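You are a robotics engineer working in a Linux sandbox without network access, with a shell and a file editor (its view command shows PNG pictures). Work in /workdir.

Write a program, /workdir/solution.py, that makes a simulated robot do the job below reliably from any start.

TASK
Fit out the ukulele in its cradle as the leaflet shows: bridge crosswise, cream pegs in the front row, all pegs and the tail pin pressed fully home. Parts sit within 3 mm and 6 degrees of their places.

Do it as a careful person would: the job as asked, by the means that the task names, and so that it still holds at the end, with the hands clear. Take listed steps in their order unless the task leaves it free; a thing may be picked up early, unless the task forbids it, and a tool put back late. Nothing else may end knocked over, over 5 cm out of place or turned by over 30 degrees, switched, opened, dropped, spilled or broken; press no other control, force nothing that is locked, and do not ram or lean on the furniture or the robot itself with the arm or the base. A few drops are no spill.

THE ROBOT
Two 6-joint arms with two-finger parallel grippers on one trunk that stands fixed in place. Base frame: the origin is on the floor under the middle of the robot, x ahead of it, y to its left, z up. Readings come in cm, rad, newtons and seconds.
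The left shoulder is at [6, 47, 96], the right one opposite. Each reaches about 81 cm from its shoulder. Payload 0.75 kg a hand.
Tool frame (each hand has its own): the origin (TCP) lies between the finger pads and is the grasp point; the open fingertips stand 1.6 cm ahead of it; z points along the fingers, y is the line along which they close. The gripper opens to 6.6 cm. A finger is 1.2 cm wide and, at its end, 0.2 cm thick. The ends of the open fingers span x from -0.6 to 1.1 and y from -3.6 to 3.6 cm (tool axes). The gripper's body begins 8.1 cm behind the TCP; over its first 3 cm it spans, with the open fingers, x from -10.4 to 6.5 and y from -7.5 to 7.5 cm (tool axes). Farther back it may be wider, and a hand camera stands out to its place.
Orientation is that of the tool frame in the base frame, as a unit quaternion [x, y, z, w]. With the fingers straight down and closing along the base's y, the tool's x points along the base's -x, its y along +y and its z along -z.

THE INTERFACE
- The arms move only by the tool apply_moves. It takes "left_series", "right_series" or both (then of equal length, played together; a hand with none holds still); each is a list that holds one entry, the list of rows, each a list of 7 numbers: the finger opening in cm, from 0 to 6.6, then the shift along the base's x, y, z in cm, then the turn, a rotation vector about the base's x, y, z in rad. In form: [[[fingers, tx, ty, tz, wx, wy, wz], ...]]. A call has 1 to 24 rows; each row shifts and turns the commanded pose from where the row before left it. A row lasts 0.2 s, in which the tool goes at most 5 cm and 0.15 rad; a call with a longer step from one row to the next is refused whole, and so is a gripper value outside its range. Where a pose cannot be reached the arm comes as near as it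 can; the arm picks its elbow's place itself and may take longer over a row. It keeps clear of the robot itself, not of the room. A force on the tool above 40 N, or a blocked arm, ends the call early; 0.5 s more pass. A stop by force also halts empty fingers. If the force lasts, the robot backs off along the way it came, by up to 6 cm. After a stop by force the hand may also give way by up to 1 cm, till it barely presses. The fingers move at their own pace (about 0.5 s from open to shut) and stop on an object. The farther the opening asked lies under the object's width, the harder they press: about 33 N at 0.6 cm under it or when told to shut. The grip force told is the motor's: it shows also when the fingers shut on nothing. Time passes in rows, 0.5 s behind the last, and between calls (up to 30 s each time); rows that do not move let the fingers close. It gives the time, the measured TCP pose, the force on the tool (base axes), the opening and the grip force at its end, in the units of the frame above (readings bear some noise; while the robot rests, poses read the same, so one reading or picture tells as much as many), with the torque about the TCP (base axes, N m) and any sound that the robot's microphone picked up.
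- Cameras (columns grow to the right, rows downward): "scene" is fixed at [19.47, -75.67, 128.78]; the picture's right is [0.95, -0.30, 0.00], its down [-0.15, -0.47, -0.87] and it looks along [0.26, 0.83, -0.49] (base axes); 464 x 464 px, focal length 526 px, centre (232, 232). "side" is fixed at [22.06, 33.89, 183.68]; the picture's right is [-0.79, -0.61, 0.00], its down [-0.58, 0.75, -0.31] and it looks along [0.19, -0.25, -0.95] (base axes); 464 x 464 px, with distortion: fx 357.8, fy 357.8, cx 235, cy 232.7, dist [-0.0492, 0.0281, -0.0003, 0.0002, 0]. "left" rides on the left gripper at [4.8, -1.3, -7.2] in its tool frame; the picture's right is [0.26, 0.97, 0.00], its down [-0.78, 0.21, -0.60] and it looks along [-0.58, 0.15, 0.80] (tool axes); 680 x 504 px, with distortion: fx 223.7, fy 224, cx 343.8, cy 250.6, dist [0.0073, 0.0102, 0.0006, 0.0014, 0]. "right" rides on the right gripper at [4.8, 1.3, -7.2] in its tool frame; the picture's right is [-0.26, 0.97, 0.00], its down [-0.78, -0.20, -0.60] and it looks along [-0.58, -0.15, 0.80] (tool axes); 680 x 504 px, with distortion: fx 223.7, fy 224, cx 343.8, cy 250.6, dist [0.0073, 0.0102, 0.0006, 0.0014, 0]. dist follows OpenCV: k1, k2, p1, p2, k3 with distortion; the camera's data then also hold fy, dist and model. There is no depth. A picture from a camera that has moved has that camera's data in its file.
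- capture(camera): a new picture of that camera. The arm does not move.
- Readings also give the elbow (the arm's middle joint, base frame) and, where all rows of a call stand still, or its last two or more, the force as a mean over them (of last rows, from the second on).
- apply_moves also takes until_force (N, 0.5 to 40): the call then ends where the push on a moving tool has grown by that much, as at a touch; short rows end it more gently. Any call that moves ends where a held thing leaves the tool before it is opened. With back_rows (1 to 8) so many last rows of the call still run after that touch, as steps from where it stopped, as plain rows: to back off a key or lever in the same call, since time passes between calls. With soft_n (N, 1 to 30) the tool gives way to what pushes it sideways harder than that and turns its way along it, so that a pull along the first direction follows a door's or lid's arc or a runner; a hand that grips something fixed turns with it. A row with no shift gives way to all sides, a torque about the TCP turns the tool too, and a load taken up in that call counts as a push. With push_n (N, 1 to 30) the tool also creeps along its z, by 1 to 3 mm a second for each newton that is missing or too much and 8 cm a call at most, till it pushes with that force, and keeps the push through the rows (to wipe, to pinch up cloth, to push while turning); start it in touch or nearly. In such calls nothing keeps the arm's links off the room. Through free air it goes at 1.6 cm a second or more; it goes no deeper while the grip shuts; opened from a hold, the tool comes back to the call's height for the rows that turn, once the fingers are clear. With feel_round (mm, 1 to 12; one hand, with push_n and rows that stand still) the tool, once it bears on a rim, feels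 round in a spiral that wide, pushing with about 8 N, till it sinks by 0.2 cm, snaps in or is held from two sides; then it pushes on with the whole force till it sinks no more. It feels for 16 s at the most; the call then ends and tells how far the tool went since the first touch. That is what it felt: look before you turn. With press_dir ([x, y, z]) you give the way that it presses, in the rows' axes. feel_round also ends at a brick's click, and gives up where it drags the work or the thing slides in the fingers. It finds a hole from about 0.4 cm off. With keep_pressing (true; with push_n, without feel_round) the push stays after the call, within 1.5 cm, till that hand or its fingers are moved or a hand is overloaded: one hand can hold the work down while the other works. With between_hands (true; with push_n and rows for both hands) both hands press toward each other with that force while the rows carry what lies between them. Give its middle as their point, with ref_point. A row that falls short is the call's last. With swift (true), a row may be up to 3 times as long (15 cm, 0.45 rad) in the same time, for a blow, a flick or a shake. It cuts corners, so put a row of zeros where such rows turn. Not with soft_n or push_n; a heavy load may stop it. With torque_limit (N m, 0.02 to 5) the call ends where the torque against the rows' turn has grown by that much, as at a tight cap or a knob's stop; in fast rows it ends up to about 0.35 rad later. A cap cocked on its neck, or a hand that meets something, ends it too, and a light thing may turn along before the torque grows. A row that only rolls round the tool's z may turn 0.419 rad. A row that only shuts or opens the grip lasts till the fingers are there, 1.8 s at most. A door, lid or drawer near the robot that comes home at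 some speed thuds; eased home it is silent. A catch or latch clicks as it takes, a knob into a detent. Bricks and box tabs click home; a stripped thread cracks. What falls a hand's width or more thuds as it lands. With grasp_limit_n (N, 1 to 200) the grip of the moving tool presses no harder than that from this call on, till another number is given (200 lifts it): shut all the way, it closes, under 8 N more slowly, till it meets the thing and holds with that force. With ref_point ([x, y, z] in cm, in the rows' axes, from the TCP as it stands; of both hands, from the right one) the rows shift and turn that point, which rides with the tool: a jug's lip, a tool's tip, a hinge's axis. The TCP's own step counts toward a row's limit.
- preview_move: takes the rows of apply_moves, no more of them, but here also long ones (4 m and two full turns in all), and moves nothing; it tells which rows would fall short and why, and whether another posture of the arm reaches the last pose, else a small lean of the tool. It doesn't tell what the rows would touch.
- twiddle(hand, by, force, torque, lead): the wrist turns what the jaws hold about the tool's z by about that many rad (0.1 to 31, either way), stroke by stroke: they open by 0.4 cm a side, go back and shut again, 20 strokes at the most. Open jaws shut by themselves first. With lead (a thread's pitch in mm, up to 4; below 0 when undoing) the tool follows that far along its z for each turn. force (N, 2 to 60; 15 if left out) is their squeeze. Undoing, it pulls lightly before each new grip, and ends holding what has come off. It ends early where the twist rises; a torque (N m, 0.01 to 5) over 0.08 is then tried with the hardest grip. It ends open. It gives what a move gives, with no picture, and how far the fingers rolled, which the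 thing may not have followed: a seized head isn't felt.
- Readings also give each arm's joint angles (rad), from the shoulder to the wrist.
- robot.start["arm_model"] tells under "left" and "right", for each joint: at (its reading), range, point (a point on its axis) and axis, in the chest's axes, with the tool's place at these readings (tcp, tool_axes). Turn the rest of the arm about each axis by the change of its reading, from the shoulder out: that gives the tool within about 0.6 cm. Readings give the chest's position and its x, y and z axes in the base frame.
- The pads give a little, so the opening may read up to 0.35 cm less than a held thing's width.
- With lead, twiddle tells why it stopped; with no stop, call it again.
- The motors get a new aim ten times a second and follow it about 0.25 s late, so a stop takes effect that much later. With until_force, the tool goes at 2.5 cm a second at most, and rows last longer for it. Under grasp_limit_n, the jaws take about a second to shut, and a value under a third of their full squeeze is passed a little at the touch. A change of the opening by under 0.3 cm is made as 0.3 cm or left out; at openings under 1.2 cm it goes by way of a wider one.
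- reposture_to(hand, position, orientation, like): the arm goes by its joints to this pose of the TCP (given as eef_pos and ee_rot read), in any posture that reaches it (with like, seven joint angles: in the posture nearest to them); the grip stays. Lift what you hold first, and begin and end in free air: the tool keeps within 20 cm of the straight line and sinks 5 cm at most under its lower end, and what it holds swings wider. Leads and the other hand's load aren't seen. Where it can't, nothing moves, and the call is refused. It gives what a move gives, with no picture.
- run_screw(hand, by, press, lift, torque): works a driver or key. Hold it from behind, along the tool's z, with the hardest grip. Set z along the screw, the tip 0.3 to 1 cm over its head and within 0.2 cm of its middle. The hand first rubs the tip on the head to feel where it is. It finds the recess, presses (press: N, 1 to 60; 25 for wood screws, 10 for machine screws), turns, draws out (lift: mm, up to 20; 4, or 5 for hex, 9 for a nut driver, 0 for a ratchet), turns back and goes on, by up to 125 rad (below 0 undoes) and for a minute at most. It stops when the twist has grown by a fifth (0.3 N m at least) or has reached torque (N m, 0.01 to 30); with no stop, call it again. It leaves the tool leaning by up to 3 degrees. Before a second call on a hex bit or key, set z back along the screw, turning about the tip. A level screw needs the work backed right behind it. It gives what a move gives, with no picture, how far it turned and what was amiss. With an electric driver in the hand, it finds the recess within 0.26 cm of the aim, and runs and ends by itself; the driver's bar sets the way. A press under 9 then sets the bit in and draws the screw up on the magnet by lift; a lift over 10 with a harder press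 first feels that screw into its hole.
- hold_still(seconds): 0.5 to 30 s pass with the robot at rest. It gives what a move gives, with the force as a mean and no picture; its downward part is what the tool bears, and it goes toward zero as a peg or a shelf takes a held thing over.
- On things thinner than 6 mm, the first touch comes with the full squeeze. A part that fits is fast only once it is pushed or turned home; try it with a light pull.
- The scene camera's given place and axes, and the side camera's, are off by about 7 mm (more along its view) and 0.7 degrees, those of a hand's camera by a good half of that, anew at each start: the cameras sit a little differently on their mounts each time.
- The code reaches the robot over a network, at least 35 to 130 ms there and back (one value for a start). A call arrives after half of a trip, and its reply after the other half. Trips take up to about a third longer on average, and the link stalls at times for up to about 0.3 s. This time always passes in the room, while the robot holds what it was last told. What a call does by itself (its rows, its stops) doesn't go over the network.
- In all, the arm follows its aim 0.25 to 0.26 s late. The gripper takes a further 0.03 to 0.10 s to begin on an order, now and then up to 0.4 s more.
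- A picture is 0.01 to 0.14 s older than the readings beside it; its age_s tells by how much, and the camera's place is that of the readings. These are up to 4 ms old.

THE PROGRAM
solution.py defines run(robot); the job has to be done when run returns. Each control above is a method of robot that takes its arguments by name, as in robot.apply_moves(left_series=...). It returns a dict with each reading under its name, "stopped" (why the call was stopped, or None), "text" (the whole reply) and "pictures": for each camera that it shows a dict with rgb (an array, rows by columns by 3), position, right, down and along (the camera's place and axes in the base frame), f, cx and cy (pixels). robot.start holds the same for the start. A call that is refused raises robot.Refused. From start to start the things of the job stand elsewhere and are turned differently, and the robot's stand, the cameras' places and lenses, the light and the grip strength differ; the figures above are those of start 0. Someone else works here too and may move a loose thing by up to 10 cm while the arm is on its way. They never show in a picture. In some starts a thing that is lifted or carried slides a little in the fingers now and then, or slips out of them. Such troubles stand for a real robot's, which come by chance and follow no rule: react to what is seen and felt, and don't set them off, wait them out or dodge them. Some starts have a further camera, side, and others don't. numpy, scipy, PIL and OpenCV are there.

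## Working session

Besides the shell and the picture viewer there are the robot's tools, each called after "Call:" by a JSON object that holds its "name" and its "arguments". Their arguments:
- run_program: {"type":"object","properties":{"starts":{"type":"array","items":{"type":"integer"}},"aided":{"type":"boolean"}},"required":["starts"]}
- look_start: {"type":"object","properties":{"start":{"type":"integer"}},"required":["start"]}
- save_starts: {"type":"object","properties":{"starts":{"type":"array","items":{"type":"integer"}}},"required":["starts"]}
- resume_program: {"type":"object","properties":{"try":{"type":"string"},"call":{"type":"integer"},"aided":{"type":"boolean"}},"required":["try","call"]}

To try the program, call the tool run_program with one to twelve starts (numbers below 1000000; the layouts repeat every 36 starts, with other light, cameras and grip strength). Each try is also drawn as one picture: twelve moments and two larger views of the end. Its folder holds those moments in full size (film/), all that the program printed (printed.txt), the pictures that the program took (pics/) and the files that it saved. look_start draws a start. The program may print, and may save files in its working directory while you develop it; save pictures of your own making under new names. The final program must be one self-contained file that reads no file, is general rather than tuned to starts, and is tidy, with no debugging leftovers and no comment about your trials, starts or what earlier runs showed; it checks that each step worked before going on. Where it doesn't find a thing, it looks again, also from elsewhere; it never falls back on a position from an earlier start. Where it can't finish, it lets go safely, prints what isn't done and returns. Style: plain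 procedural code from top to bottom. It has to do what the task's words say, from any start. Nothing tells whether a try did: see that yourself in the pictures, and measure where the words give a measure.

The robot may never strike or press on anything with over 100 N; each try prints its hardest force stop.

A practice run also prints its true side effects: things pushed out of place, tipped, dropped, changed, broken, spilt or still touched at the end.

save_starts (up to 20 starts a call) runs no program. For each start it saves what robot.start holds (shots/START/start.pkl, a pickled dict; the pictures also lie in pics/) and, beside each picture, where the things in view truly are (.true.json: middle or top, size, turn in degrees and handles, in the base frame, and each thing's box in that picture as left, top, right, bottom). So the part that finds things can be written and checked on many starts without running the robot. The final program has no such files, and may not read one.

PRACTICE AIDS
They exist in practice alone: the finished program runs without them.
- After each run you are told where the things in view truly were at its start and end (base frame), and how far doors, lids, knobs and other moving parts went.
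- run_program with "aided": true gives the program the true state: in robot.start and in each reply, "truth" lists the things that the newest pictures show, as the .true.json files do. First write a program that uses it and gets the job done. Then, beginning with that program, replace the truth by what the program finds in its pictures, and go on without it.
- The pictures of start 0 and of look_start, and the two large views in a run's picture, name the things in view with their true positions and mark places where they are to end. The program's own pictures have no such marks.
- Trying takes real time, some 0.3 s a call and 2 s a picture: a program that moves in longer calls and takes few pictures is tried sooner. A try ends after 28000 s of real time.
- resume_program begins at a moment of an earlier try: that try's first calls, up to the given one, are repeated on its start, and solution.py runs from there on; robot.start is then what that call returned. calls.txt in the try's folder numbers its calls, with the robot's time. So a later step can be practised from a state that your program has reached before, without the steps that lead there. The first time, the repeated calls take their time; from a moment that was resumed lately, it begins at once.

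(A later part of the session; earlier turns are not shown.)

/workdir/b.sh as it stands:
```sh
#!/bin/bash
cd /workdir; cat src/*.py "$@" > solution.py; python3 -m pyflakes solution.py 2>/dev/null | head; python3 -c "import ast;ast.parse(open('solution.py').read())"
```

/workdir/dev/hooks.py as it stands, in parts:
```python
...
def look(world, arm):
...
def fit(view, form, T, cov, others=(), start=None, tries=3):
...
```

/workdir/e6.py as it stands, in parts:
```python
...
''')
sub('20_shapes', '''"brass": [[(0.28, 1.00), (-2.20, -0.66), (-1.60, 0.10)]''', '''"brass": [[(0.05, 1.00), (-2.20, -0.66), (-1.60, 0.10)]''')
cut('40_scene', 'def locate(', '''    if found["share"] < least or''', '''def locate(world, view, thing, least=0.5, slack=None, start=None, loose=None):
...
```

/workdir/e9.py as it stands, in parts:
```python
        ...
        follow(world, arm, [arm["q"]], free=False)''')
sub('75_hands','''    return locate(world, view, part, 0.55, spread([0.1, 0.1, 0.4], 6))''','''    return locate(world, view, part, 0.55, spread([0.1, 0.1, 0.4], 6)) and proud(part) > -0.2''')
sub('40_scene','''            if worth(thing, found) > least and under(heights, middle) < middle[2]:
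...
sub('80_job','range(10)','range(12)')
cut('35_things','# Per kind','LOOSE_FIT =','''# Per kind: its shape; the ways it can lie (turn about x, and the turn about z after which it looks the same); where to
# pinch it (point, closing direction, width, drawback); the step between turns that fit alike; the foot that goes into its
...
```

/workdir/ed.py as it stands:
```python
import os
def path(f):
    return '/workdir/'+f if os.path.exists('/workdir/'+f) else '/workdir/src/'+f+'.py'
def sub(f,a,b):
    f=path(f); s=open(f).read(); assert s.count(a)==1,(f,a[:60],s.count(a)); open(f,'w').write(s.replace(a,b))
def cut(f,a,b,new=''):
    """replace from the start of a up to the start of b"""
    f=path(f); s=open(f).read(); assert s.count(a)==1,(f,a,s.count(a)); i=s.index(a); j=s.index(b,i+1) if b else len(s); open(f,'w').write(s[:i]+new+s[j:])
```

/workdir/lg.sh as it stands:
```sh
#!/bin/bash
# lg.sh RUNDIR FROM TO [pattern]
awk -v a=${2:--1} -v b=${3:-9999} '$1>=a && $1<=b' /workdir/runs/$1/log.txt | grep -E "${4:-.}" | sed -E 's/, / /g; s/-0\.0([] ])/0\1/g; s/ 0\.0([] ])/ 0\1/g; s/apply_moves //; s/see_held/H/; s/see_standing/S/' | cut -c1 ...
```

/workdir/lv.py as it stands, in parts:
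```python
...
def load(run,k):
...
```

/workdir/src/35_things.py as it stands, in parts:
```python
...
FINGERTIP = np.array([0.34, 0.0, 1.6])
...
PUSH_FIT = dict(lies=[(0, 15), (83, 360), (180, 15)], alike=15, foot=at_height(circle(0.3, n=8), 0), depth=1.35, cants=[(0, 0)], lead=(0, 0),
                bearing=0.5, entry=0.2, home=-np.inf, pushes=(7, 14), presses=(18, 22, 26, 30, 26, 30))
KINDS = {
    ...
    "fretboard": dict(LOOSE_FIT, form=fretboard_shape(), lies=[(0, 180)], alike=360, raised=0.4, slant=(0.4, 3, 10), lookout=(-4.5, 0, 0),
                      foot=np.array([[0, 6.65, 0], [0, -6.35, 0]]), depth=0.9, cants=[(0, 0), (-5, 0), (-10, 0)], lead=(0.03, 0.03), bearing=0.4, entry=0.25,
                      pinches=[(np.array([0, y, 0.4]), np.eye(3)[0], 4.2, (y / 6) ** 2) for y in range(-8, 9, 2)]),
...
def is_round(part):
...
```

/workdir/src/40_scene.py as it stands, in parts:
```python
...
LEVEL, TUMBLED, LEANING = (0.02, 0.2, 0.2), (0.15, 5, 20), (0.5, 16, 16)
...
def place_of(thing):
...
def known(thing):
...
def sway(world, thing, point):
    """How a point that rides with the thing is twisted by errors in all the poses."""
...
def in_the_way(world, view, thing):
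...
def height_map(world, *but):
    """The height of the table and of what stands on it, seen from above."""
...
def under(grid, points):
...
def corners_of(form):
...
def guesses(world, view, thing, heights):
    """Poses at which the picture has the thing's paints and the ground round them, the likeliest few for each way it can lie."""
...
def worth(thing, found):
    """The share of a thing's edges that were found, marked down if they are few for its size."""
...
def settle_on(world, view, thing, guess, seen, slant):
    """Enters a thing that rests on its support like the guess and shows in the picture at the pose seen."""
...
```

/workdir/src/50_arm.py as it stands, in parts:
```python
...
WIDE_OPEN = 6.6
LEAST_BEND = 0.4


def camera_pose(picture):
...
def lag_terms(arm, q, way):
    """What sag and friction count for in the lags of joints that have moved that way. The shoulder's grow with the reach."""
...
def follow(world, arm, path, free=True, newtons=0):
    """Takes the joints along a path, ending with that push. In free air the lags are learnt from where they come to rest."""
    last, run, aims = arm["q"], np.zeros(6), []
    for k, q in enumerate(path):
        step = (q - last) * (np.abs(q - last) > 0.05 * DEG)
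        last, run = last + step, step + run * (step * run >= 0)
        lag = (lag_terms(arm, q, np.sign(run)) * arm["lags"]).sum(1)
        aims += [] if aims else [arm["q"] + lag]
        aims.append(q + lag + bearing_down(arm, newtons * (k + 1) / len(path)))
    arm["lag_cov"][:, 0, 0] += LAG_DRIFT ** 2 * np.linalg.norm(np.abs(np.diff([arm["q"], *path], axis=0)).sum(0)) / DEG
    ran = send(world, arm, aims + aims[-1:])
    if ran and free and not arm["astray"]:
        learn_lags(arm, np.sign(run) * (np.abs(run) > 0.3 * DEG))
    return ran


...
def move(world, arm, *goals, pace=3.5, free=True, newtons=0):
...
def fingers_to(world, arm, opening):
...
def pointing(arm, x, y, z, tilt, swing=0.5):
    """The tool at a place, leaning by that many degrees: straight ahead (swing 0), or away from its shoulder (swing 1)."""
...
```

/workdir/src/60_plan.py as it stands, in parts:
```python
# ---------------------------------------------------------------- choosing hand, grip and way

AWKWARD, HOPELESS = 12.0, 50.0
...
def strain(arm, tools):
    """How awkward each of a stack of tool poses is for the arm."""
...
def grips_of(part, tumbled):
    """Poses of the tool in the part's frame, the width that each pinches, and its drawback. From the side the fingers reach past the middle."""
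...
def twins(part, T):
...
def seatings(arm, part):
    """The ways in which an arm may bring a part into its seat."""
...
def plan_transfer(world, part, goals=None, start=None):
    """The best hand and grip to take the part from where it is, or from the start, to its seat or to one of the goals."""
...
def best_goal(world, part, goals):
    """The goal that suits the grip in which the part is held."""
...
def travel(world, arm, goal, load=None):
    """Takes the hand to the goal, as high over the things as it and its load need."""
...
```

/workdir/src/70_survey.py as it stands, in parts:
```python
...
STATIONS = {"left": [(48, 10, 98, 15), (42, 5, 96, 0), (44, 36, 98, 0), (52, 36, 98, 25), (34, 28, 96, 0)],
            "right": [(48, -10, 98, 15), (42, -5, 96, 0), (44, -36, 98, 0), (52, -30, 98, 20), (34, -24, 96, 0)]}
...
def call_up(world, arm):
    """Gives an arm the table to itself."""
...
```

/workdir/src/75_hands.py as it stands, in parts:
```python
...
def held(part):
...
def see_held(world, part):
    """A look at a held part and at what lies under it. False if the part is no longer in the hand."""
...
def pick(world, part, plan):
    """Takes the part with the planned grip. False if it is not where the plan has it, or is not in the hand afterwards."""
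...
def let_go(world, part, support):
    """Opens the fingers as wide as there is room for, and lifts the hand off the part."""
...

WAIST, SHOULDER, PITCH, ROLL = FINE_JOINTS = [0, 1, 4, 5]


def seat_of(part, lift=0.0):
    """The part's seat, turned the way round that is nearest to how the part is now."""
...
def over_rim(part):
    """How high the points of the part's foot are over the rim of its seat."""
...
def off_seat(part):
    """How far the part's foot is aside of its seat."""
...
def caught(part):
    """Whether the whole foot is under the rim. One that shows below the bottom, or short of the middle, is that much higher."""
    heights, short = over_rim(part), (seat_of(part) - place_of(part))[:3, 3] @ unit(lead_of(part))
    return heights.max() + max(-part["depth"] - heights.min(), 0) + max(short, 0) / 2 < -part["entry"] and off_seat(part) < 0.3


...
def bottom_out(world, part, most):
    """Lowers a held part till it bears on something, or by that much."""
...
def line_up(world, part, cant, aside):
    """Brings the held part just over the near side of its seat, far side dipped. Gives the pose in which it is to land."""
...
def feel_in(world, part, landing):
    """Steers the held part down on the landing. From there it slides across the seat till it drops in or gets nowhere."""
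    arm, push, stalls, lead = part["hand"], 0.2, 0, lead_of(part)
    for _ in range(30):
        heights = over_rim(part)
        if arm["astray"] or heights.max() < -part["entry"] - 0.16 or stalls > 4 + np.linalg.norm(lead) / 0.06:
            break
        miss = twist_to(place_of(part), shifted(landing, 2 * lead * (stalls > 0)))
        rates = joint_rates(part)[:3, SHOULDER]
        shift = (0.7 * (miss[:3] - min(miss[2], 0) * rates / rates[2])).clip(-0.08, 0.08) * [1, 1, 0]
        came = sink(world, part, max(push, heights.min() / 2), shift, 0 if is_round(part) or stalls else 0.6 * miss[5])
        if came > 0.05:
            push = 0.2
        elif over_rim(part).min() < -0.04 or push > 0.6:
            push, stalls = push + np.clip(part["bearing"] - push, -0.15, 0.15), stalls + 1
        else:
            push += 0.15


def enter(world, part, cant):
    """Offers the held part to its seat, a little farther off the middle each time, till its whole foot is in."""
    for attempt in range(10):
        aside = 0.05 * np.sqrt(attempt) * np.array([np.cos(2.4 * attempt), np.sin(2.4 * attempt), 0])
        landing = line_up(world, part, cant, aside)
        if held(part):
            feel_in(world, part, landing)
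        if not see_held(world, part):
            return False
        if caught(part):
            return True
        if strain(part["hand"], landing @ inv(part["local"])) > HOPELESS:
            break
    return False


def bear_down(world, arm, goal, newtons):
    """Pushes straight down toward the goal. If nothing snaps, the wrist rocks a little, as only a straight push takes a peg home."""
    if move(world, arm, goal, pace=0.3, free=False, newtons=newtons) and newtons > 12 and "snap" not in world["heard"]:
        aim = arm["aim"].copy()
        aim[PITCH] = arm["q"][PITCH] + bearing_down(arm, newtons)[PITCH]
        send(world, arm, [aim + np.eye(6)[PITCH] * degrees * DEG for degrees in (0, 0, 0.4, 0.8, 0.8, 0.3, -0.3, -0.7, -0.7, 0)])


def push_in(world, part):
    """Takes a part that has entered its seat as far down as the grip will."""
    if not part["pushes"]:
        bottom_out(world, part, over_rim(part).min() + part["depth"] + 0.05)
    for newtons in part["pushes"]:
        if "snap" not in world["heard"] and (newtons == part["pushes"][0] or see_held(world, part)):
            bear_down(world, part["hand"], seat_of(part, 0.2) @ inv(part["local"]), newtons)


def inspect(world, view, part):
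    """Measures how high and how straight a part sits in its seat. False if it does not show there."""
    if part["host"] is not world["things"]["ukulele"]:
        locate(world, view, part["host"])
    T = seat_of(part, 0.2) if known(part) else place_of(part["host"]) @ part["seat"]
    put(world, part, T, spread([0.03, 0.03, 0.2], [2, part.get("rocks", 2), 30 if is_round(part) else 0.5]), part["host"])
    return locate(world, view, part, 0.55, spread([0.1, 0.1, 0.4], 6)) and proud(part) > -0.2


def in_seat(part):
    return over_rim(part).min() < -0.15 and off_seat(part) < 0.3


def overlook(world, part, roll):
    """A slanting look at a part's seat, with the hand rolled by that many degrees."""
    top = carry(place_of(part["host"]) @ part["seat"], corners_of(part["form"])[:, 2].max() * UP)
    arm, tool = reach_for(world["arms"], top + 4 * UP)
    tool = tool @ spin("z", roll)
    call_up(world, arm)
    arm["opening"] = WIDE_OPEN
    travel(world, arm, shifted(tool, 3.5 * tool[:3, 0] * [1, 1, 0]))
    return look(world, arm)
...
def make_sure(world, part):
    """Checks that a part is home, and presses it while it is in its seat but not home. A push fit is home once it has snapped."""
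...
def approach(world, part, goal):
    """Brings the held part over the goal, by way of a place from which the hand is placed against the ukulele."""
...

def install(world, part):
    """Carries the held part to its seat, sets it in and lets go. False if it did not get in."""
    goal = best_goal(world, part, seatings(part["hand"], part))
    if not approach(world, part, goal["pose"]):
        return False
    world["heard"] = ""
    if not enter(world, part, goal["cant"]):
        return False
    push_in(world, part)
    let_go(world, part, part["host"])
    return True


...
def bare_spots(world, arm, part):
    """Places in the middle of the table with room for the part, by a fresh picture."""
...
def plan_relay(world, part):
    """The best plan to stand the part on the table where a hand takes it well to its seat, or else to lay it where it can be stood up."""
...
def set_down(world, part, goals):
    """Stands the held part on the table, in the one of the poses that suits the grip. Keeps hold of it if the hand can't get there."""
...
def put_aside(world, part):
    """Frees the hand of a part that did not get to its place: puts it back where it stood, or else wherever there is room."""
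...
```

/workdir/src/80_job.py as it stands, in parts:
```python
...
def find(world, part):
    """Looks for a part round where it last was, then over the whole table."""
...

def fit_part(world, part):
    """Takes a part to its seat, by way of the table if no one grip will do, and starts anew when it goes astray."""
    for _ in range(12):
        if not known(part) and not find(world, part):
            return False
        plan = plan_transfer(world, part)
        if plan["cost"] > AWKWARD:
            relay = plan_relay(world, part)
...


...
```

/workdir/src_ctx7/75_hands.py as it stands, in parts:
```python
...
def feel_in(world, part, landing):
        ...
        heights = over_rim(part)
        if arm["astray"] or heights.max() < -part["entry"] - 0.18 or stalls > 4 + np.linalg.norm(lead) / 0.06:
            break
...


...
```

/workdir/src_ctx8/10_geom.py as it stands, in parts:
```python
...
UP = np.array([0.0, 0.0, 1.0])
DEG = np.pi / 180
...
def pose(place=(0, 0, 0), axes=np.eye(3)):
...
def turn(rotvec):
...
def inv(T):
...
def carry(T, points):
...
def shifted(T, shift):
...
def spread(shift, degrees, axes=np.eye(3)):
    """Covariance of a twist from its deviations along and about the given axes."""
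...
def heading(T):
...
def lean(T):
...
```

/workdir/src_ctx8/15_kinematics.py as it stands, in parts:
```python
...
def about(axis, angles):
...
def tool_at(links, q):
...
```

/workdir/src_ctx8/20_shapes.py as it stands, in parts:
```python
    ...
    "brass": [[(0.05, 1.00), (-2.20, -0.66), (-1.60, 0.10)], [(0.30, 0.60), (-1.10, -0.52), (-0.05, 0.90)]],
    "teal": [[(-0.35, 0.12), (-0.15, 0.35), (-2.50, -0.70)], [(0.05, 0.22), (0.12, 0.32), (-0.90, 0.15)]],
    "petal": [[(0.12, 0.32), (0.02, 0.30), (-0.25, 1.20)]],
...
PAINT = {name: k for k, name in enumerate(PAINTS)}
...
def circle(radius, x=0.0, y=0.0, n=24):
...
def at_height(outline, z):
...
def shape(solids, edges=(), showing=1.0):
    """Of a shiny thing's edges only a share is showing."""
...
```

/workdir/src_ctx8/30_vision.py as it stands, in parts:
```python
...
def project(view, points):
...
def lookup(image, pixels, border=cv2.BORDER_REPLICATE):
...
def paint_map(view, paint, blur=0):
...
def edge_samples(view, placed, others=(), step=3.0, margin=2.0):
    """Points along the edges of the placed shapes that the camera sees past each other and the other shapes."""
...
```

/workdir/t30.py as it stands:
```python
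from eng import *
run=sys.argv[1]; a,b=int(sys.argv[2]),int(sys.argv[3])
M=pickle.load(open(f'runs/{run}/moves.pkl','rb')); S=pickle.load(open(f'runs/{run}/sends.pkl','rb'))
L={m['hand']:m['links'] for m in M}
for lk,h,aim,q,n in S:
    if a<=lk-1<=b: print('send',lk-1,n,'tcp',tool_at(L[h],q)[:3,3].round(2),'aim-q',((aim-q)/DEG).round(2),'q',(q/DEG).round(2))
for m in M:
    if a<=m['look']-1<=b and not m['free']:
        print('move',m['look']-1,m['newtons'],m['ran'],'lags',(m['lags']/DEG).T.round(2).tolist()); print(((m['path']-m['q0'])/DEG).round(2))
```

View /workdir/v/a.png

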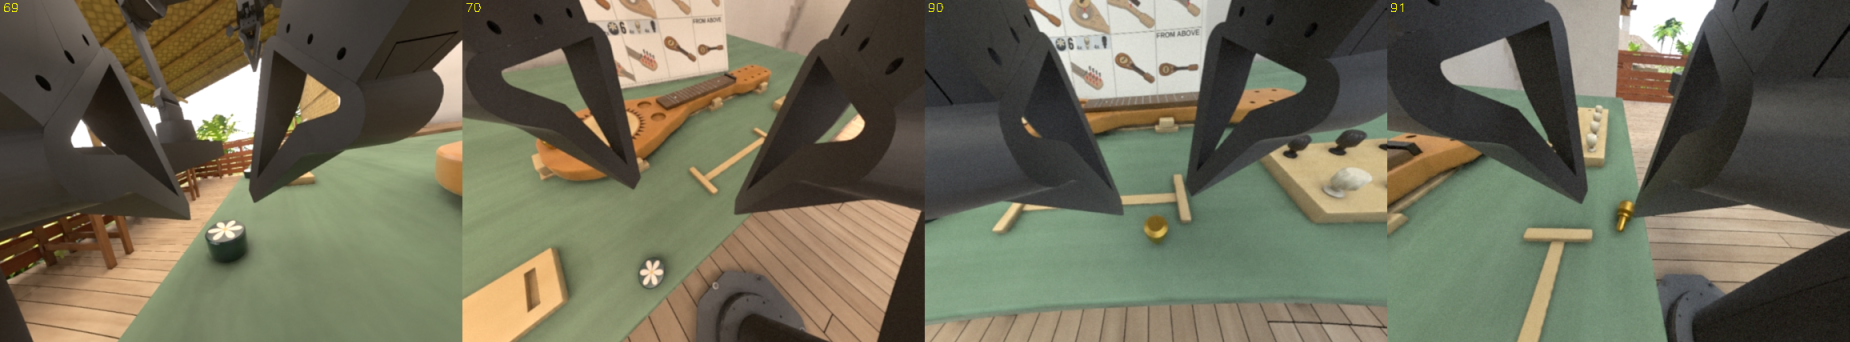

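```bash
cd /workdir && cat > t33.py <<'EOF'
from eng import *
M=pickle.load(open(f'runs/{sys.argv[1]}/moves.pkl','rb'))
for m in M:
    if int(sys.argv[2])<=m['look']-1<=int(sys.argv[3]):
        P=np.array([carry(tool_at(m['links'],q),FINGERTIP) for q in [m['q0'],*m['path']]]); print(m['look']-1,m['hand'],len(P),P[np.linspace(0,len(P)-1,min(len(P),6)).astype(int)].round(1).tolist(), 'end',carry(tool_at(m['links'],m['q']),FINGERTIP).round(1))
EOF
python3 t33.py 021_start16 89 90; grep -c thud runs/020_start*/log.txt; grep -h -B1 thud runs/0{18,19,20,21}_start*/log.txt | cut -c1-70 | head -30; python3 t33.py 021_start14 69 69; python3 - <<'EOF'
from lv import *
for k in (68,69):
    D,v=load('021_start14',k); print(D['after']['right'][:3,3],D['after']['medallion 1'][:3,3],D['after']['table'][2,3], inv(D['after']['right'])@D['cam'])
EOF
```

```text
89 right 3 [[39.4, -0.4, 77.1], [39.3, -0.3, 77.0], [39.3, -0.3, 76.9]] end [39.5 -0.4 77.1]
89 right 3 [[39.5, -0.4, 77.1], [39.4, -0.3, 77.0], [39.3, -0.3, 76.9]] end [39.5 -0.4 77. ]
89 right 3 [[39.5, -0.4, 77.0], [39.4, -0.3, 77.0], [39.3, -0.3, 76.9]] end [39.5 -0.4 77. ]
89 right 3 [[39.5, -0.4, 77.0], [39.4, -0.3, 77.0], [39.3, -0.3, 76.9]] end [39.6 -0.3 77. ]
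89 right 2 [[39.5, -0.5, 76.4], [39.5, -0.5, 76.4]] end [39.5 -0.4 76.4]
89 right 8 [[39.5, -0.6, 76.2], [39.5, -0.6, 76.3], [39.5, -0.6, 76.8], [39.5, -0.6, 78.3], [39.5, -0.6, 79.0], [39.5, -0.6, 79.7]] end [39.7 -0.7 80. ]
90 right 35 [[39.7, -0.7, 79.9], [39.5, -1.0, 91.4], [39.2, -2.2, 100.1], [37.8, -16.6, 100.2], [35.9, -36.4, 100.3], [35.0, -46.3, 100.4]] end [ 34.7 -46.5 100.2]
90 left 36 [[34.8, 46.3, 101.2], [35.8, 36.2, 101.1], [37.7, 16.1, 101.0], [39.1, 1.4, 100.8], [39.3, 0.2, 93.4], [39.6, -0.1, 81.1]] end [39.3 -0.2 80.8]
runs/020_start0/log.txt:3
runs/020_start15/log.txt:2
runs/020_start3/log.txt:7
runs/020_start5/log.txt:0
96 see_standing True [47.85, -15.72, 74.44] cre 0.77/59 cre 0.73/45 bl
96 call 380 apply_moves {'heard': 'thud'}
--
194 sink 0.55 -36.73 -0.17 h -3.56 -3.55 r +0.6 -0.1 -0.0 [-3, 6, 10]
194 call 687 apply_moves {'heard': 'thud'}
194 call 688 apply_moves {'heard': 'thud'}
--
178 see_standing True [31.45, -34.19, 74.7] cre 0.89/8 cre 0.00/0 cre 
178 call 785 apply_moves {'heard': 'thud, thud'}
178 call 786 apply_moves {'heard': 'thud, thud, thud'}
--
59 call 232 apply_moves {'stopped': 'stopped in row 7 (right hand): th
59 call 234 apply_moves {'heard': 'thud'}
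59 call 235 apply_moves {'heard': 'thud'}
--
116 call 434 apply_moves {'right hand out of reach, approached as far 
116 call 436 apply_moves {'heard': 'thud, thud'}
--
122 pick black peg 1 False left cost 20.38 w 1.6 tilt -37.0 True
122 call 459 apply_moves {'heard': 'thud, thud, thud, thud'}
--
216 see_standing True [37.36, -31.13, 74.39] cre 0.00/0 cre 0.00/0 cre
216 call 734 apply_moves {'heard': 'thud'}
--
253 see_standing True [37.36, -36.12, 74.39] cre 0.90/64 cre 0.00/0 cr
253 call 833 apply_moves {'heard': 'thud'}
253 call 834 apply_moves {'heard': 'thud'}
--
90 set_down True [40.0, 0.0, 73.94] [40.1, -0.18, 74.01] 0.96 tai 0.03
90 call 536 apply_moves {'heard': 'thud'}
69 right 6 [[35.1, 7.5, 79.0], [35.1, 7.5, 78.7], [35.1, 7.5, 78.2], [35.1, 7.4, 77.5], [35.1, 7.3, 77.0], [35.1, 7.3, 76.8]] end [35.2  7.4 77. ]
69 right 3 [[35.2, 7.4, 77.0], [35.2, 7.4, 76.9], [35.1, 7.3, 76.8]] end [35.2  7.5 76.8]
69 right 7 [[35.2, 7.5, 76.9], [35.2, 7.5, 77.1], [35.2, 7.5, 77.7], [35.2, 7.5, 78.4], [35.2, 7.5, 79.1], [35.2, 7.5, 79.9]] end [35.3  7.7 80.1]
69 right 36 [[35.3, 7.7, 80.1], [35.2, 7.7, 95.9], [35.4, 5.4, 102.6], [36.1, -12.7, 102.4], [36.7, -35.2, 102.3], [37.0, -46.3, 102.3]] end [ 37.  -46.  102.5]
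69 left 27 [[34.5, 46.8, 101.2], [34.3, 39.6, 101.2], [33.8, 24.5, 101.1], [33.4, 11.4, 101.1], [33.4, 8.6, 98.8], [33.4, 8.6, 85.9]] end [33.3  8.5 86. ]
[32.998  6.832 79.294] [33.721  7.589 73.967] 73.96237145485512 [[-0.263 -0.771 -0.58   4.539]
 [ 0.965 -0.209 -0.159  0.696]
 [ 0.001 -0.601  0.799 -7.42 ]
 [ 0.     0.     0.     1.   ]]
[34.112  7.    78.381] [33.728  7.578 73.967] 73.9623680984727 [[-0.263 -0.771 -0.58   4.539]
 [ 0.965 -0.209 -0.159  0.696]
 [ 0.001 -0.601  0.799 -7.42 ]
 [ 0.     0.     0.     1.   ]]
```

```bash
cd /workdir && ./lg.sh 021_start16 128 147 'press|inspect|call|push_in|enter' | cut -c1-125; ./lg.sh 021_start16 174 192 'press|inspect|call|push_in|enter' | cut -c1-125; cat > t34.py <<'EOF'
import glob,re,collections,sys
tot=collections.Counter(); ok=collections.Counter()
for d in sorted(sum((glob.glob('runs/%03d_start*'%int(r)) for r in sys.argv[1:]),[])):
    seq=[];snap=False;stop=False;out=[];kind=None
    for l in open(d+'/log.txt'):
        w=l.split()
        if w[1]=='pick': kind=w[2] if w[2] in('tail','black','cream') else None; snap=stop=False; seq=[]
        if not kind: continue
        if w[1]=='call': snap|='snap' in l; stop|='passed its limit' in l
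        if w[1] in('push_in','press'):
            key='g' if w[1]=='push_in' else w[2]; seq.append(key+('!' if stop else '')); tot[len(seq),key]+=1; ok[len(seq),key]+=snap; snap=stop=False
        if w[1]=='fit_part': out.append('>'.join(seq)); kind=None
    print(d[5:],' '.join(out))
print({k:(ok[k],tot[k]) for k in sorted(tot)})
EOF
python3 t34.py 18 19 21
```

```text
130 enter ----- black peg 1 True 12
131 push_in 4 -0.37 -0.05 h -1.18 -1.17 r +0.2 +0.6 -0.0
132 inspect black peg 1 True proud 0.24 +0.00 +0.01 h -1.14 -1.11 r +1.5 -2.0 +0.0 uku 0.88/319 bla 0.76/45 bla 0.72/42
134 press 18
135 inspect black peg 1 True proud 0.22 +0.00 +0.00 h -1.16 -1.13 r +1.7 -2.2 +0.0 uku 0.88/266 bla 0.72/42 bla 0.69/40
137 press 22
138 inspect black peg 1 True proud 0.24 +0.00 -0.01 h -1.14 -1.11 r +2.0 -1.9 +0.0 uku 0.89/273 bla 0.75/44 bla 0.69/41
140 press 26
141 inspect black peg 1 True proud 0.21 +0.00 -0.00 h -1.17 -1.14 r +2.0 -1.4 +0.0 uku 0.90/297 bla 0.69/41 bla 0.67/38
143 call 757 {'stopped': 'stopped in row 6 (right hand): the force on the tool passed its limit at 40 N (the readings are fro
143 press 30
144 inspect black peg 1 True proud 0.2 +0.00 +0.00 h -1.18 -1.15 r +2.1 -2.3 +0.0 uku 0.88/351 bla 0.79/48 bla 0.75/45
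146 call 770 {'stopped': 'stopped in row 10 (right hand): the force on the tool passed its limit at 40 N (the readings are fr
146 press 26
147 inspect black peg 1 True proud 0.04 +0.00 +0.01 h -1.33 -1.31 r +0.2 -2.1 +0.0 uku 0.89/370 bla 0.85/51
147 fit_part ===== black peg 1 True 96 calls; now 773 t 1090.2 cpu 119.74 wall 1418.77
177 enter ----- black peg 4 True 31
178 call 891 {'stopped': 'stopped in row 6 (right hand): the force on the tool passed its limit at 40 N (the readings are fro
178 push_in 3 -0.12 -0.16 h -0.34 -0.33 r -0.5 -1.9 -0.0
179 inspect black peg 4 True proud 0.24 +0.00 +0.00 h -1.14 -1.11 r +2.7 +0.1 +0.0 uku 0.82/144 bla 0.74/37 bla 0.71/36
181 call 901 {'stopped': 'stopped in row 4 (right hand): the force on the tool passed its limit at 40 N (the readings are fro
181 press 18
182 inspect black peg 4 True proud 0.29 +0.00 -0.02 h -1.10 -1.06 r +4.4 -1.3 +0.0 uku 0.90/232 bla 0.64/36 bla 0.73/41
184 press 22
185 inspect black peg 4 True proud 0.18 -0.00 -0.01 h -1.21 -1.17 r +3.3 -1.5 0 uku 0.91/239 bla 0.71/37 bla 0.77/40
187 call 927 {'stopped': 'stopped in row 10 (right hand): the force on the tool passed its limit at 40 N (the readings are fr
187 press 26
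188 inspect black peg 4 True proud 0.15 -0.00 -0.00 h -1.23 -1.20 r +2.6 -1.3 0 uku 0.89/246 bla 0.78/42 bla 0.70/37
190 call 939 {'stopped': 'stopped in row 7 (right hand): the force on the tool passed its limit at 40 N (the readings are fro
190 press 30
191 inspect black peg 4 True proud 0.02 -0.00 +0.01 h -1.36 -1.33 r +2.0 -2.3 0 uku 0.88/228 bla 0.76/42 bla 0.71/39
191 fit_part ===== black peg 4 True 98 calls; now 942 t 1318.6 cpu 141.27 wall 1728.55
018_start0 g>18 g g g g>18>22>26 g g g>18 g>18
018_start29 g>18>22 g g g g g g>18 g>18>22 g>18
018_start5 g>18 g g g g g>18 g>18 g>18 g>18
018_start8 g>18>22 g>18>22>26 g g>18 g>18 g>18>22>26 g g>18 g>18!
019_start1 g>18>22>26 g!>18 g g>18 g>18 g>18 g>18>22 g g>18
019_start10 g g>18 g g>18 g g>18 g g g>18
019_start11  g>18 g g g g>18 g g>18 g
019_start2 g>18 g g g>18>22!>26!>30! g g g g>18 g
019_start4 g>18 g g g g g g g g
019_start6 g>18>22 g g g>18 g g g>18 g g>18
019_start7 g>18 g g g>18 g g>18 g>18 g g
019_start9 g>18>22>26 g g g>18 g g>18 g>18 g g>18
021_start13 g>18>22>26 g g g>18!>22 g g g>18>22!>26!>30! g
021_start14 g g g>18 g g g>18>22 g>18 g g
021_start16 g g>18>22>26>30!>26! g g>18 g!>18!>22>26!>30! g g>18! g>18 g
021_start17 g g g g g g g g g>18
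021_start18 g>18>22 g g g g g g>18 g g
021_start19 g g>18 g g>18 g g>18 g g g
021_start23 g>18>22 g g>18 g g>18>22>26 g>18 g>18 g>18 g
021_start27 g>18 g g g g g>18 g>18>22 g g>18
{(1, 'g'): (98, 178), (2, '18'): (57, 78), (3, '22'): (10, 21), (4, '26'): (7, 11), (5, '30'): (3, 4), (6, '26'): (1, 1)}
```

```bash
cd /workdir && ./lg.sh 021_start16 62 83 | cut -c1-118 | grep -B2 -A2 -E "call|enter" | head -40; ./lg.sh 021_start27 66 80 | cut -c1-118 | grep -B3 -A1 call
```

```text
62 sink 0.1 +0.21 +0.09 h -0.34 -0.07 r -3.6 +3.4 +0.5 [-7 -5 13]
62 sink 0.1 +0.21 +0.09 h -0.34 -0.07 r -3.6 +3.4 +0.4 [-11 -9 9]
62 call 348 {'stopped': 'stopped in row 2 (right hand): the force on the tool passed its limit at 40 N (the readings a
62 sink 0.1 +0.20 +0.09 h -0.30 -0.03 r -3.6 +3.5 +0.2 [-14 -13 0]
63 H +0.08 +0.05 h -0.35 -0.06 r -3.7 +3.8 +0.3 F [-14 -13 0] w 0.67 [1.22 -0.03 2.77] uku 0.92/454 nut 0.82/28
--
66 sink 0.1 -0.11 +0.08 h -0.23 +0.10 r -4.1 +4.3 +0.2 [-15 -13 12]
66 sink 0.1 +0.05 +0.05 h -0.25 +0.07 r -3.9 +4.2 +0.2 [-19 -16 11]
66 call 394 {'stopped': 'stopped in row 2 (right hand): the force on the tool passed its limit at 40 N (the readings a
66 sink 0.1 +0.04 +0.04 h -0.28 +0.05 r -4.1 +4.3 +0.3 [-11 -8 1]
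67 H +0.05 +0.04 h -0.35 -0.01 r -4.1 +4.5 +0.2 F [-11 -8 1] w 0.69 [1.28 -0.06 2.72] uku 0.92/454 nut 0.77/27 nut 0.8
--
68 sink 0.1 -0.12 +0.10 h -0.19 +0.12 r -3.6 +4.2 -0.2 [-27 -24 11]
68 sink 0.1 +0.12 +0.07 h -0.22 +0.06 r -3.3 +3.6 -0.3 [0 0 12]
68 call 412 {'stopped': 'stopped in row 2 (right hand): the force on the tool passed its limit at 40 N (the readings a
68 sink 0.1 +0.13 +0.07 h -0.24 +0.04 r -3.4 +3.7 -0.3 [-10 -9 1]
69 H +0.09 +0.04 h -0.33 -0.03 r -3.5 +4.0 -0.4 F [-10 -9 1] w 0.69 [1.27 -0.07 2.73] uku 0.91/449 nut 0.74/25 nut 0.7
--
71 sink 0.1 +0.24 +0.07 h -0.20 +0.03 r -2.1 +3.2 -0.3 [-30 -25 11]
72 H +0.12 +0.02 h -0.32 -0.08 r -2.1 +3.5 -0.3 F [-30 -25 11] w 0.69 [1.25 -0.07 2.74] uku 0.91/446 nut 0.79/26 nut 0
72 enter ----- nut True 106
72 sink 0.25 +0.09 -0.01 h -0.24 -0.01 r -2.0 +3.2 -0.4 [-4 -1 17]
72 sink 0.4 +0.10 +0.01 h -0.26 -0.02 r -1.9 +3.5 -0.2 [-25 -20 15]
--
73 inspect nut True proud 0.03 -0.00 -0.00 h -0.63 -0.57 r +0.2 -0.9 -0.2 uku 0.95/340 nut 0.93/43
74 inspect nut True proud 0.08 -0.01 -0.00 h -0.61 -0.52 r +0.2 -1.3 +0.1 uku 0.96/186 nut 0.93/28
74 fit_part ===== nut True 162 calls; now 446 t 582.9 cpu 74.1 wall 755.06
75 S True [44.13 43.5 74.43] uku 0.07/20 blo 0.94/299 sad 0.96/43
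76 S True [44.12 43.49 74.43] uku 0.00/0 blo 0.92/316 sad 1.00/54
--
80 sink 0.1 +0.17 -0.04 h -0.50 -0.22 r +6.0 +3.0 -0.1 [-26 14 5]
81 H +0.08 -0.03 h -0.52 -0.21 r +6.1 +3.4 -0.2 F [-26 14 5] w 0.34 [0.58 0 2.66] sou 0.53/167 sad 0.74/23 sad 0.73/27
81 enter ----- saddle True 26
81 sink 0.25 +0.09 +0.00 h -0.50 -0.21 r +6.1 +3.3 -0.2 [18 -10 12]
81 sink 0.4 +0.11 +0.00 h -0.49 -0.20 r +6.1 +3.3 -0.2 [0 0 9]
--
82 inspect saddle True proud 0.15 -0.00 -0.01 h -0.49 -0.45 r +0.2 -0.5 -0.1 uku 0.95/830 sou 0.77/255 sad 0.88/43
83 inspect saddle True proud -0.01 +0.02 +0.01 h -0.69 -0.61 r -0.8 +1.0 -0.2 uku 0.92/668 sou 0.93/108 sad 1.00/41
83 fit_part ===== saddle True 52 calls; now 498 t 656.6 cpu 79.2 wall 851.7
71 sink 0.1 -0.24 -0.04 h -0.47 -0.16 r 0 +6.5 +0.1 [7 -5 8]
71 sink 0.1 -0.23 -0.05 h -0.47 -0.16 r -0.3 +6.4 +0.1 [-20 13 9]
71 sink 0.1 -0.21 -0.07 h -0.48 -0.17 r -0.1 +6.4 +0.1 [-12 8 10]
71 call 291 {'stopped': 'stopped in row 2 (left hand): the force on the tool passed its limit at 40 N (the readings ar
71 sink 0.1 -0.20 -0.06 h -0.47 -0.16 r -0.1 +6.4 +0.1 [6 -4 4]
--
74 sink 0.1 -0.01 -0.04 h -0.44 -0.17 r -0.2 +5.6 +0.1 [-12 7 9]
74 sink 0.1 +0.04 -0.07 h -0.47 -0.20 r -0.2 +5.5 +0.1 [-4 3 13]
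74 sink 0.1 +0.04 -0.07 h -0.47 -0.20 r -0.2 +5.5 +0.1 [-16 11 13]
74 call 315 {'stopped': 'stopped in row 2 (left hand): the force on the tool passed its limit at 40 N (the readings ar
74 sink 0.1 +0.04 -0.07 h -0.45 -0.18 r -0.3 +5.5 +0.1 [5 -6 5]
--
75 enter ----- medallion 1 True 35
75 push_in 0 -0.14 -0.02 h -0.46 -0.20 r -0.3 +5.4 +0.1
76 inspect medallion 1 True proud 0.14 -0.00 -0.00 h -0.49 -0.46 r +0.1 -0.6 +0.0 uku 0.95/592 med 0.90/103
76 fit_part ===== medallion 1 True 52 calls; now 319 t 545.7 cpu 68.8 wall 630.63
77 S True [50.84 47.22 74.08] uku 0.46/10 med 0.90/134 med 0.90/134
```

```bash
cd /workdir && python3 t30.py 021_start16 62 62 | grep send | cut -c1-100 | tail -14; python3 t30.py 021_start27 71 71 | grep send | cut -c1-100 | tail -14 | head -12
```

```text
send 62 2 tcp [ 60.6  -10.03  80.69] aim-q [ 0.02  0.19 -0.77 -0.    0.32 -0.4 ] q [ 41.65  63.7   3
send 62 2 tcp [60.59 -9.97 80.5 ] aim-q [-0.05 -0.06 -0.31  0.02  0.27 -0.31] q [ 41.71  64.11  38.3
send 62 2 tcp [60.58 -9.96 80.51] aim-q [-0.18  0.25 -0.45  0.36  0.48 -0.35] q [ 41.8   64.08  38.4
send 62 2 tcp [60.59 -9.95 80.49] aim-q [-0.19 -0.03 -0.15  0.25 -0.03  0.05] q [ 41.79  64.23  38.1
send 62 2 tcp [60.62 -9.93 80.49] aim-q [-0.2   0.14 -0.19  0.25 -0.19  0.32] q [ 41.77  64.22  38.2
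send 62 2 tcp [60.64 -9.9  80.5 ] aim-q [-0.23  0.1  -0.14  0.26 -0.46  0.09] q [ 41.78  64.24  38.1
send 62 2 tcp [60.74 -9.92 80.48] aim-q [-0.16  0.15 -0.25  0.25 -0.38  0.09] q [ 41.67  64.23  38.2
send 62 2 tcp [60.87 -9.92 80.47] aim-q [-0.11  0.09 -0.28  0.35 -0.28  0.22] q [ 41.59  64.26  38.2
send 62 2 tcp [60.96 -9.94 80.36] aim-q [-0.02  0.11 -0.46  0.24 -0.08  0.34] q [ 41.46  64.28  38.4
send 62 2 tcp [61.04 -9.96 80.34] aim-q [ 0.02  0.19 -0.48  0.24 -0.14  0.35] q [ 41.39  64.3   38.5
send 62 2 tcp [61.05 -9.94 80.35] aim-q [-0.01  0.03 -0.25  0.13 -0.57  0.6 ] q [ 41.38  64.39  38.2
send 62 2 tcp [61.13 -9.92 80.31] aim-q [-0.03  0.27 -0.74  0.43 -0.15  0.43] q [ 41.36  64.25  38.7
send 62 2 tcp [61.13 -9.92 80.31] aim-q [-0.07  0.09 -0.66  0.37 -0.47  0.52] q [ 41.35  64.29  38.6
send 62 2 tcp [61.13 -9.92 80.35] aim-q [-0.02 -2.54 -1.46 -0.    0.3  -0.11] q [ 41.38  64.47  38.2
send 71 2 tcp [62.92  9.17 79.98] aim-q [-0.08 -0.7  -0.38 -0.09 -0.19 -0.04] q [34.59 59.76 48.21 -
send 71 2 tcp [63.01  9.16 79.91] aim-q [-0.07 -0.36 -0.39 -0.1  -0.05 -0.05] q [34.54 59.88 48.22 -
send 71 2 tcp [63.04  9.14 79.9 ] aim-q [-0.09 -0.27 -0.4  -0.1  -0.04 -0.07] q [34.54 59.91 48.24 -
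send 71 2 tcp [63.04  9.14 79.9 ] aim-q [-0.08 -0.33 -0.39 -0.1  -0.46 -0.02] q [34.54 59.91 48.22 -
send 71 2 tcp [63.06  9.12 79.87] aim-q [-0.13 -0.33 -0.51  0.2  -0.58 -0.25] q [34.59 59.92 48.34 -
send 71 2 tcp [63.06  9.11 79.87] aim-q [-0.07 -0.33 -0.5  -0.1  -0.96 -0.08] q [34.54 59.92 48.33 -
send 71 2 tcp [63.07  9.08 79.86] aim-q [-0.13 -0.38 -0.45  0.19 -1.31 -0.26] q [34.61 59.97 48.28 -
send 71 2 tcp [63.08  9.08 79.87] aim-q [ 0.   -2.8  -0.98  0.19 -0.05 -0.2 ] q [34.58 59.97 48.27 -
```

```bash
cd /workdir && cat > e10.py <<'EOF'
from ed import *
sub('50_arm','''        lag = (lag_terms(arm, q, np.sign(run)) * arm["lags"]).sum(1)
''','''        way = np.sign(run)
        if newtons:
            way[SHOULDER] = max(way[SHOULDER], 0)
        lag = (lag_terms(arm, q, way) * arm["lags"]).sum(1)
''')
sub('50_arm','''"""Takes the joints along a path, ending with that push. In free air the lags are learnt from where they come to rest."""''',
'''"""Takes the joints along a path, ending with that push, for which the shoulder is never aimed upward.
    In free air the lags are learnt from where the joints come to rest."""''')
sub('75_hands','''WAIST, SHOULDER, PITCH, ROLL = FINE_JOINTS = [0, 1, 4, 5]

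''','')
sub('50_arm','''LEAST_BEND = 0.4
''','''LEAST_BEND = 0.4
WAIST, SHOULDER, PITCH, ROLL = FINE_JOINTS = [0, 1, 4, 5]
''')
sub('20_shapes','''"teal": [[(-0.35, 0.12), (-0.15, 0.35), (-2.50, -0.70)], [(0.05, 0.22), (0.12, 0.32), (-0.90, 0.15)]],''',
'''"shell": [[(-0.35, 0.55), (-0.30, 0.35), (-3.00, -0.70)], [(0.05, 0.30), (0.08, 0.35), (-0.90, 1.20)]],''')
sub('35_things','"teal"','"shell"')
sub('35_things','presses=(18, 22, 26, 30, 26, 30)','presses=(18, 22, 26, 30, 22, 26, 30, 26, 30, 30)')
sub('35_things','bearing=0.4, entry=0.25','bearing=0.4, entry=0.19')
sub('75_hands','''< -part["entry"] and off_seat(part) < 0.3''','''< -part["entry"] and off_seat(part) < 0.24 + part["entry"]''')
sub('75_hands','''heights.max() < -part["entry"] - 0.16''','''heights.max() < -part["entry"] - 0.18''')
cut('75_hands','def enter(','def bear_down','')
cut('75_hands','def push_in','def inspect','''def push_in(world, part):
    """Takes a part that has entered its seat as far down as the grip will. False if it has come out again."""
    if not part["pushes"]:
        bottom_out(world, part, over_rim(part).min() + part["depth"] + 0.05)
    for newtons in part["pushes"]:
        bear_down(world, part["hand"], seat_of(part, 0.2) @ inv(part["local"]), newtons)
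        if "snap" in world["heard"]:
            break
        if see_held(world, part) and over_rim(part).min() > -0.15:
            return False
    return True


def enter(world, part, cant):
    """Offers the held part to its seat, a little farther off the middle each time, till its whole foot is in."""
    for attempt in range(10):
        aside = 0.05 * np.sqrt(attempt) * np.array([np.cos(2.4 * attempt), np.sin(2.4 * attempt), 0])
        landing = line_up(world, part, cant, aside)
        if held(part):
            feel_in(world, part, landing)
        if not see_held(world, part):
            return False
        if caught(part) and push_in(world, part):
            return True
        if strain(part["hand"], landing @ inv(part["local"])) > HOPELESS:
            break
    return False


''')
cut('75_hands','def install','# ------------------------------------------------------------','''def install(world, part):
    """Carries the held part to its seat, and lets go if it gets in."""
    goal = best_goal(world, part, seatings(part["hand"], part))
    if approach(world, part, goal["pose"]) and enter(world, part, goal["cant"]):
        let_go(world, part, part["host"])


''')
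cut('80_job','def fit_part','def run','''def near_seat(part):
    here = place_of(part)[:3, 3] if known(part) else part["last"]
    return np.linalg.norm((here - (place_of(part["host"]) @ part["seat"])[:3, 3])[:2]) < 2.5


def attempt(world, part, plan):
    """One go at a plan. It ends with the hand empty, wherever the part is then."""
    arm, world["heard"] = plan["arm"], ""
    part["tried"].append(plan["start"] @ plan["grip"])
    if pick(world, part, plan):
        if "relay" in plan:
            set_down(world, part, plan["relay"])
        else:
            install(world, part)
    if held(part):
        put_aside(world, part)
    if part["on"] is arm:
        part.update(last=place_of(part)[:3, 3], local=None, on=None)
        move(world, arm, shifted(arm["local"], 3 * UP * (arm["width"] < 0.2)), pace=1.0, free=False)
        fingers_to(world, arm, WIDE_OPEN)


def fit_part(world, part):
    """Takes a part to its seat, by way of the table if no one grip will do, and starts anew when it goes astray."""
    for _ in range(12):
        if not known(part) and not find(world, part):
            return False
        if "hand" in part and near_seat(part) and make_sure(world, part):
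            return True
    return False


''')
EOF
echo
```

```text
(no output)
```

```bash
cd /workdir && python3 - <<'EOF'
s=open('e10.py').read()
i=s.index("cut('80_job'")
s=s[:i]+'''cut('80_job','def fit_part','def run',\'\'\'def choose_plan(world, part):
    """Straight to the seat, or by way of the table if no one grip will do."""
    plan = plan_transfer(world, part)
    if plan["cost"] > AWKWARD:
        relay = plan_relay(world, part)
        if relay["cost"] + AWKWARD / 2 < plan["cost"]:
            return relay
    return plan


def carry_out(world, part, plan):
    """One go at a plan, which ends with the hand empty. True if the part was let go in its seat."""
    arm, world["heard"] = plan["arm"], ""
    part["tried"].append(plan["start"] @ plan["grip"])
    picked = pick(world, part, plan)
    if picked and "relay" in plan:
        set_down(world, part, plan["relay"])
    elif picked and install(world, part):
        return True
    if held(part):
        put_aside(world, part)
    if part["on"] is arm:
        if not held(part):
            move(world, arm, shifted(arm["local"], 3 * UP), pace=1.0, free=False)
        part.update(last=place_of(part)[:3, 3], local=None, on=None)
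        fingers_to(world, arm, WIDE_OPEN)
    return False


def fit_part(world, part):
    """Takes a part to its seat, and starts anew when it goes astray. A push fit that is in its hole is never drawn out again."""
    for _ in range(12):
        lost = not known(part)
        if lost and not find(world, part):
            return False
        if not (lost and "hand" in part and in_seat(part)):
            plan = choose_plan(world, part)
            if plan["cost"] > HOPELESS:
                return False
            if not carry_out(world, part, plan):
                continue
        if make_sure(world, part):
            return True
        if part["pushes"] and known(part) and in_seat(part):
            return False
    return False


\'\'\')
sub('75_hands',"""    \\"\\"\\"Carries the held part to its seat, and lets go if it gets in.\\"\\"\\"
    goal = best_goal(world, part, seatings(part["hand"], part))
    if approach(world, part, goal["pose"]) and enter(world, part, goal["cant"]):
        let_go(world, part, part["host"])
""","""    \\"\\"\\"Carries the held part to its seat, sets it in and lets go. False if it did not get in.\\"\\"\\"
    goal = best_goal(world, part, seatings(part["hand"], part))
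    if not (approach(world, part, goal["pose"]) and enter(world, part, goal["cant"])):
        return False
    let_go(world, part, part["host"])
    return True
""")
sub('70_survey','host=host, seat=pose(place),','host=host, seat=pose(place), tried=[],')
sub('60_plan',"""        total = picks.min(0)""","""        for tool in part["tried"]:
            picks += np.exp(-((starts[:, None] @ grips[0] - tool)[..., :3, :3] ** 2).sum((-1, -2)) / 0.15)
        total = picks.min(0)""")
sub('60_plan','to its seat or to one of the goals."""','to its seat or to one of the goals.\\n    Grips that were tried before cost more."""')
cut('60_plan','def grips_of','def twins',\'\'\'def grips_of(part, tumbled):
    """Poses of the tool in the part's frame, the width that each pinches, and its drawback.
    The fingers had better reach past the axis of a round part, which they would else squeeze away."""
    grips = []
    for point, closing, width, drawback in part["pinches"]:
        for y in (closing, -closing):
            for tilt in range(-180, 180, 5) if tumbled else range(-60, 61, 5):
                axes = turn(-y * tilt * DEG) @ np.c_[np.cross(y, -UP), y, -UP]
                past = 0.35 * is_round(part) * axes[:, 2] * [1, 1, 0]
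                grips.append((pose(point + past - axes @ FINGERTIP, axes), width, drawback))
                if is_round(part):
                    grips.append((pose(point - axes @ FINGERTIP, axes), width, drawback + 0.1 + 25 * past @ past))
    return [np.array(column) for column in zip(*grips)]


\'\'\')
cut('40_scene','def search(','def settle_on',\'\'\'def crowding(view, form, T):
    """The share of a shape's outline outside which the picture has the shape's own paint."""
    s = edge_samples(view, [(shape(form["solids"]), T)])
    beyond = s["pixels"] + 5 * s["outward"]
    return sum(lookup(paint_map(view, p), beyond[None, s["inside"] == p]).sum() for p in set(s["inside"])) / max(len(beyond), 1)


def search(world, view, thing, least=0.65):
    """Looks for a thing anywhere in the picture: resting flat or in its seat, or, if that fits much worse, leaning or on its head."""
    table, heights, best = world["things"]["table"], height_map(world, thing), None
    rough, tried = 0.4 + np.ptp(corners_of(thing["form"])) / 40, guesses(world, view, thing, heights)
    if "hand" in thing:
        tried += list(twins(thing, place_of(thing["host"]) @ thing["seat"])[:4])
    for leaning in (False, True)[:1 + ("hand" in thing)]:
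        for T in tried if least < 0.9 else ():
            slant = LEANING if leaning else thing.get("slant", TUMBLED if 45 < lean(T) < 135 and is_round(thing) else LEVEL)
            camera = sway(world, table, T[:3, 3]) - sway(world, view["arm"], T[:3, 3])
            cov = spread([rough, rough, slant[0]], [*slant[1:], 10], about(2, heading(T) * DEG)) + camera @ world["cov"] @ camera.T
            found = fit(view, thing["form"], T, cov, in_the_way(world, view, thing), tries=1)
            middle = carry(found["pose"], thing["form"]["solids"][0]["middle"])
            score = worth(thing, found) - 0.25 * (lean(T) > 135) - max(crowding(view, thing["form"], found["pose"]) - 0.3, 0)
            if score > least and under(heights, middle) < max(middle[2], under(heights, T[:3, 3]) + 0.1):
                best, least = (T, found["pose"], slant), score
        least += 0.12
    return best is not None and settle_on(world, view, thing, *best)


\'\'\')
cut('75_hands','def bare_spots','def resting',\'\'\'def bare_spots(world, arm, part):
    """Places in the middle of the table with room for the part, by a fresh picture. Those near the table's edge come last."""
    call_up(world, arm)
    travel(world, arm, pointing(arm, *STATIONS[arm["name"]][1]), part if part["on"] is arm else None)
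    view, level = look(world, arm), place_of(world["things"]["table"])[2, 3]
    spots = np.array([(x, y, level) for x in range(30, 56, 2) for y in range(-24, 25, 2)])
    room = np.linalg.norm(part["foot"], axis=1).max() + 2.2
    rings = np.vstack([at_height(circle(radius, n=16), 0) for radius in np.arange(0.3, room + 0.5, 0.5)])
    ahead = np.array([(x, y, 0) for x in (-6, -8, -10) for y in range(-8, 9, 2)])
    bare, margin = (lookup(paint_map(view, PAINT["table"]), project(view, spots[:, None] + probes), cv2.BORDER_CONSTANT).mean(1) for probes in (rings, ahead))
    order, chosen = np.argsort(np.linalg.norm(spots[:, :2] - [42, 0], axis=1) + 25 * np.maximum(0.75 - margin, 0)), []
    for spot in spots[order[bare[order] > bare.max() - 0.03]]:
        chosen += [spot] * all(np.linalg.norm(spot - other) > 5 for other in chosen)
    return chosen


\'\'\')
'''
open('e10.py','w').write(s)
EOF
python3 e10.py && ./b.sh dev/hooks.py && grep -n "hand\" in\|\"hand\" not" src/*.py | cut -c1-170
```

```text
src/40_scene.py:165:    spots = spots[spots[:, 2] < heights.min() + (7 if "hand" in thing else 1)]
src/40_scene.py:211:    if "hand" in thing:
src/40_scene.py:213:    for leaning in (False, True)[:1 + ("hand" in thing)]:
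src/70_survey.py:35:            if share > 0.6 or "hand" not in part:
src/70_survey.py:38:            if "hand" in part:
src/70_survey.py:57:        elif "kept" not in thing or "hand" in thing and thing["on"] is not thing["kept"][0]:
src/80_job.py:58:        if not (lost and "hand" in part and in_seat(part)):
```

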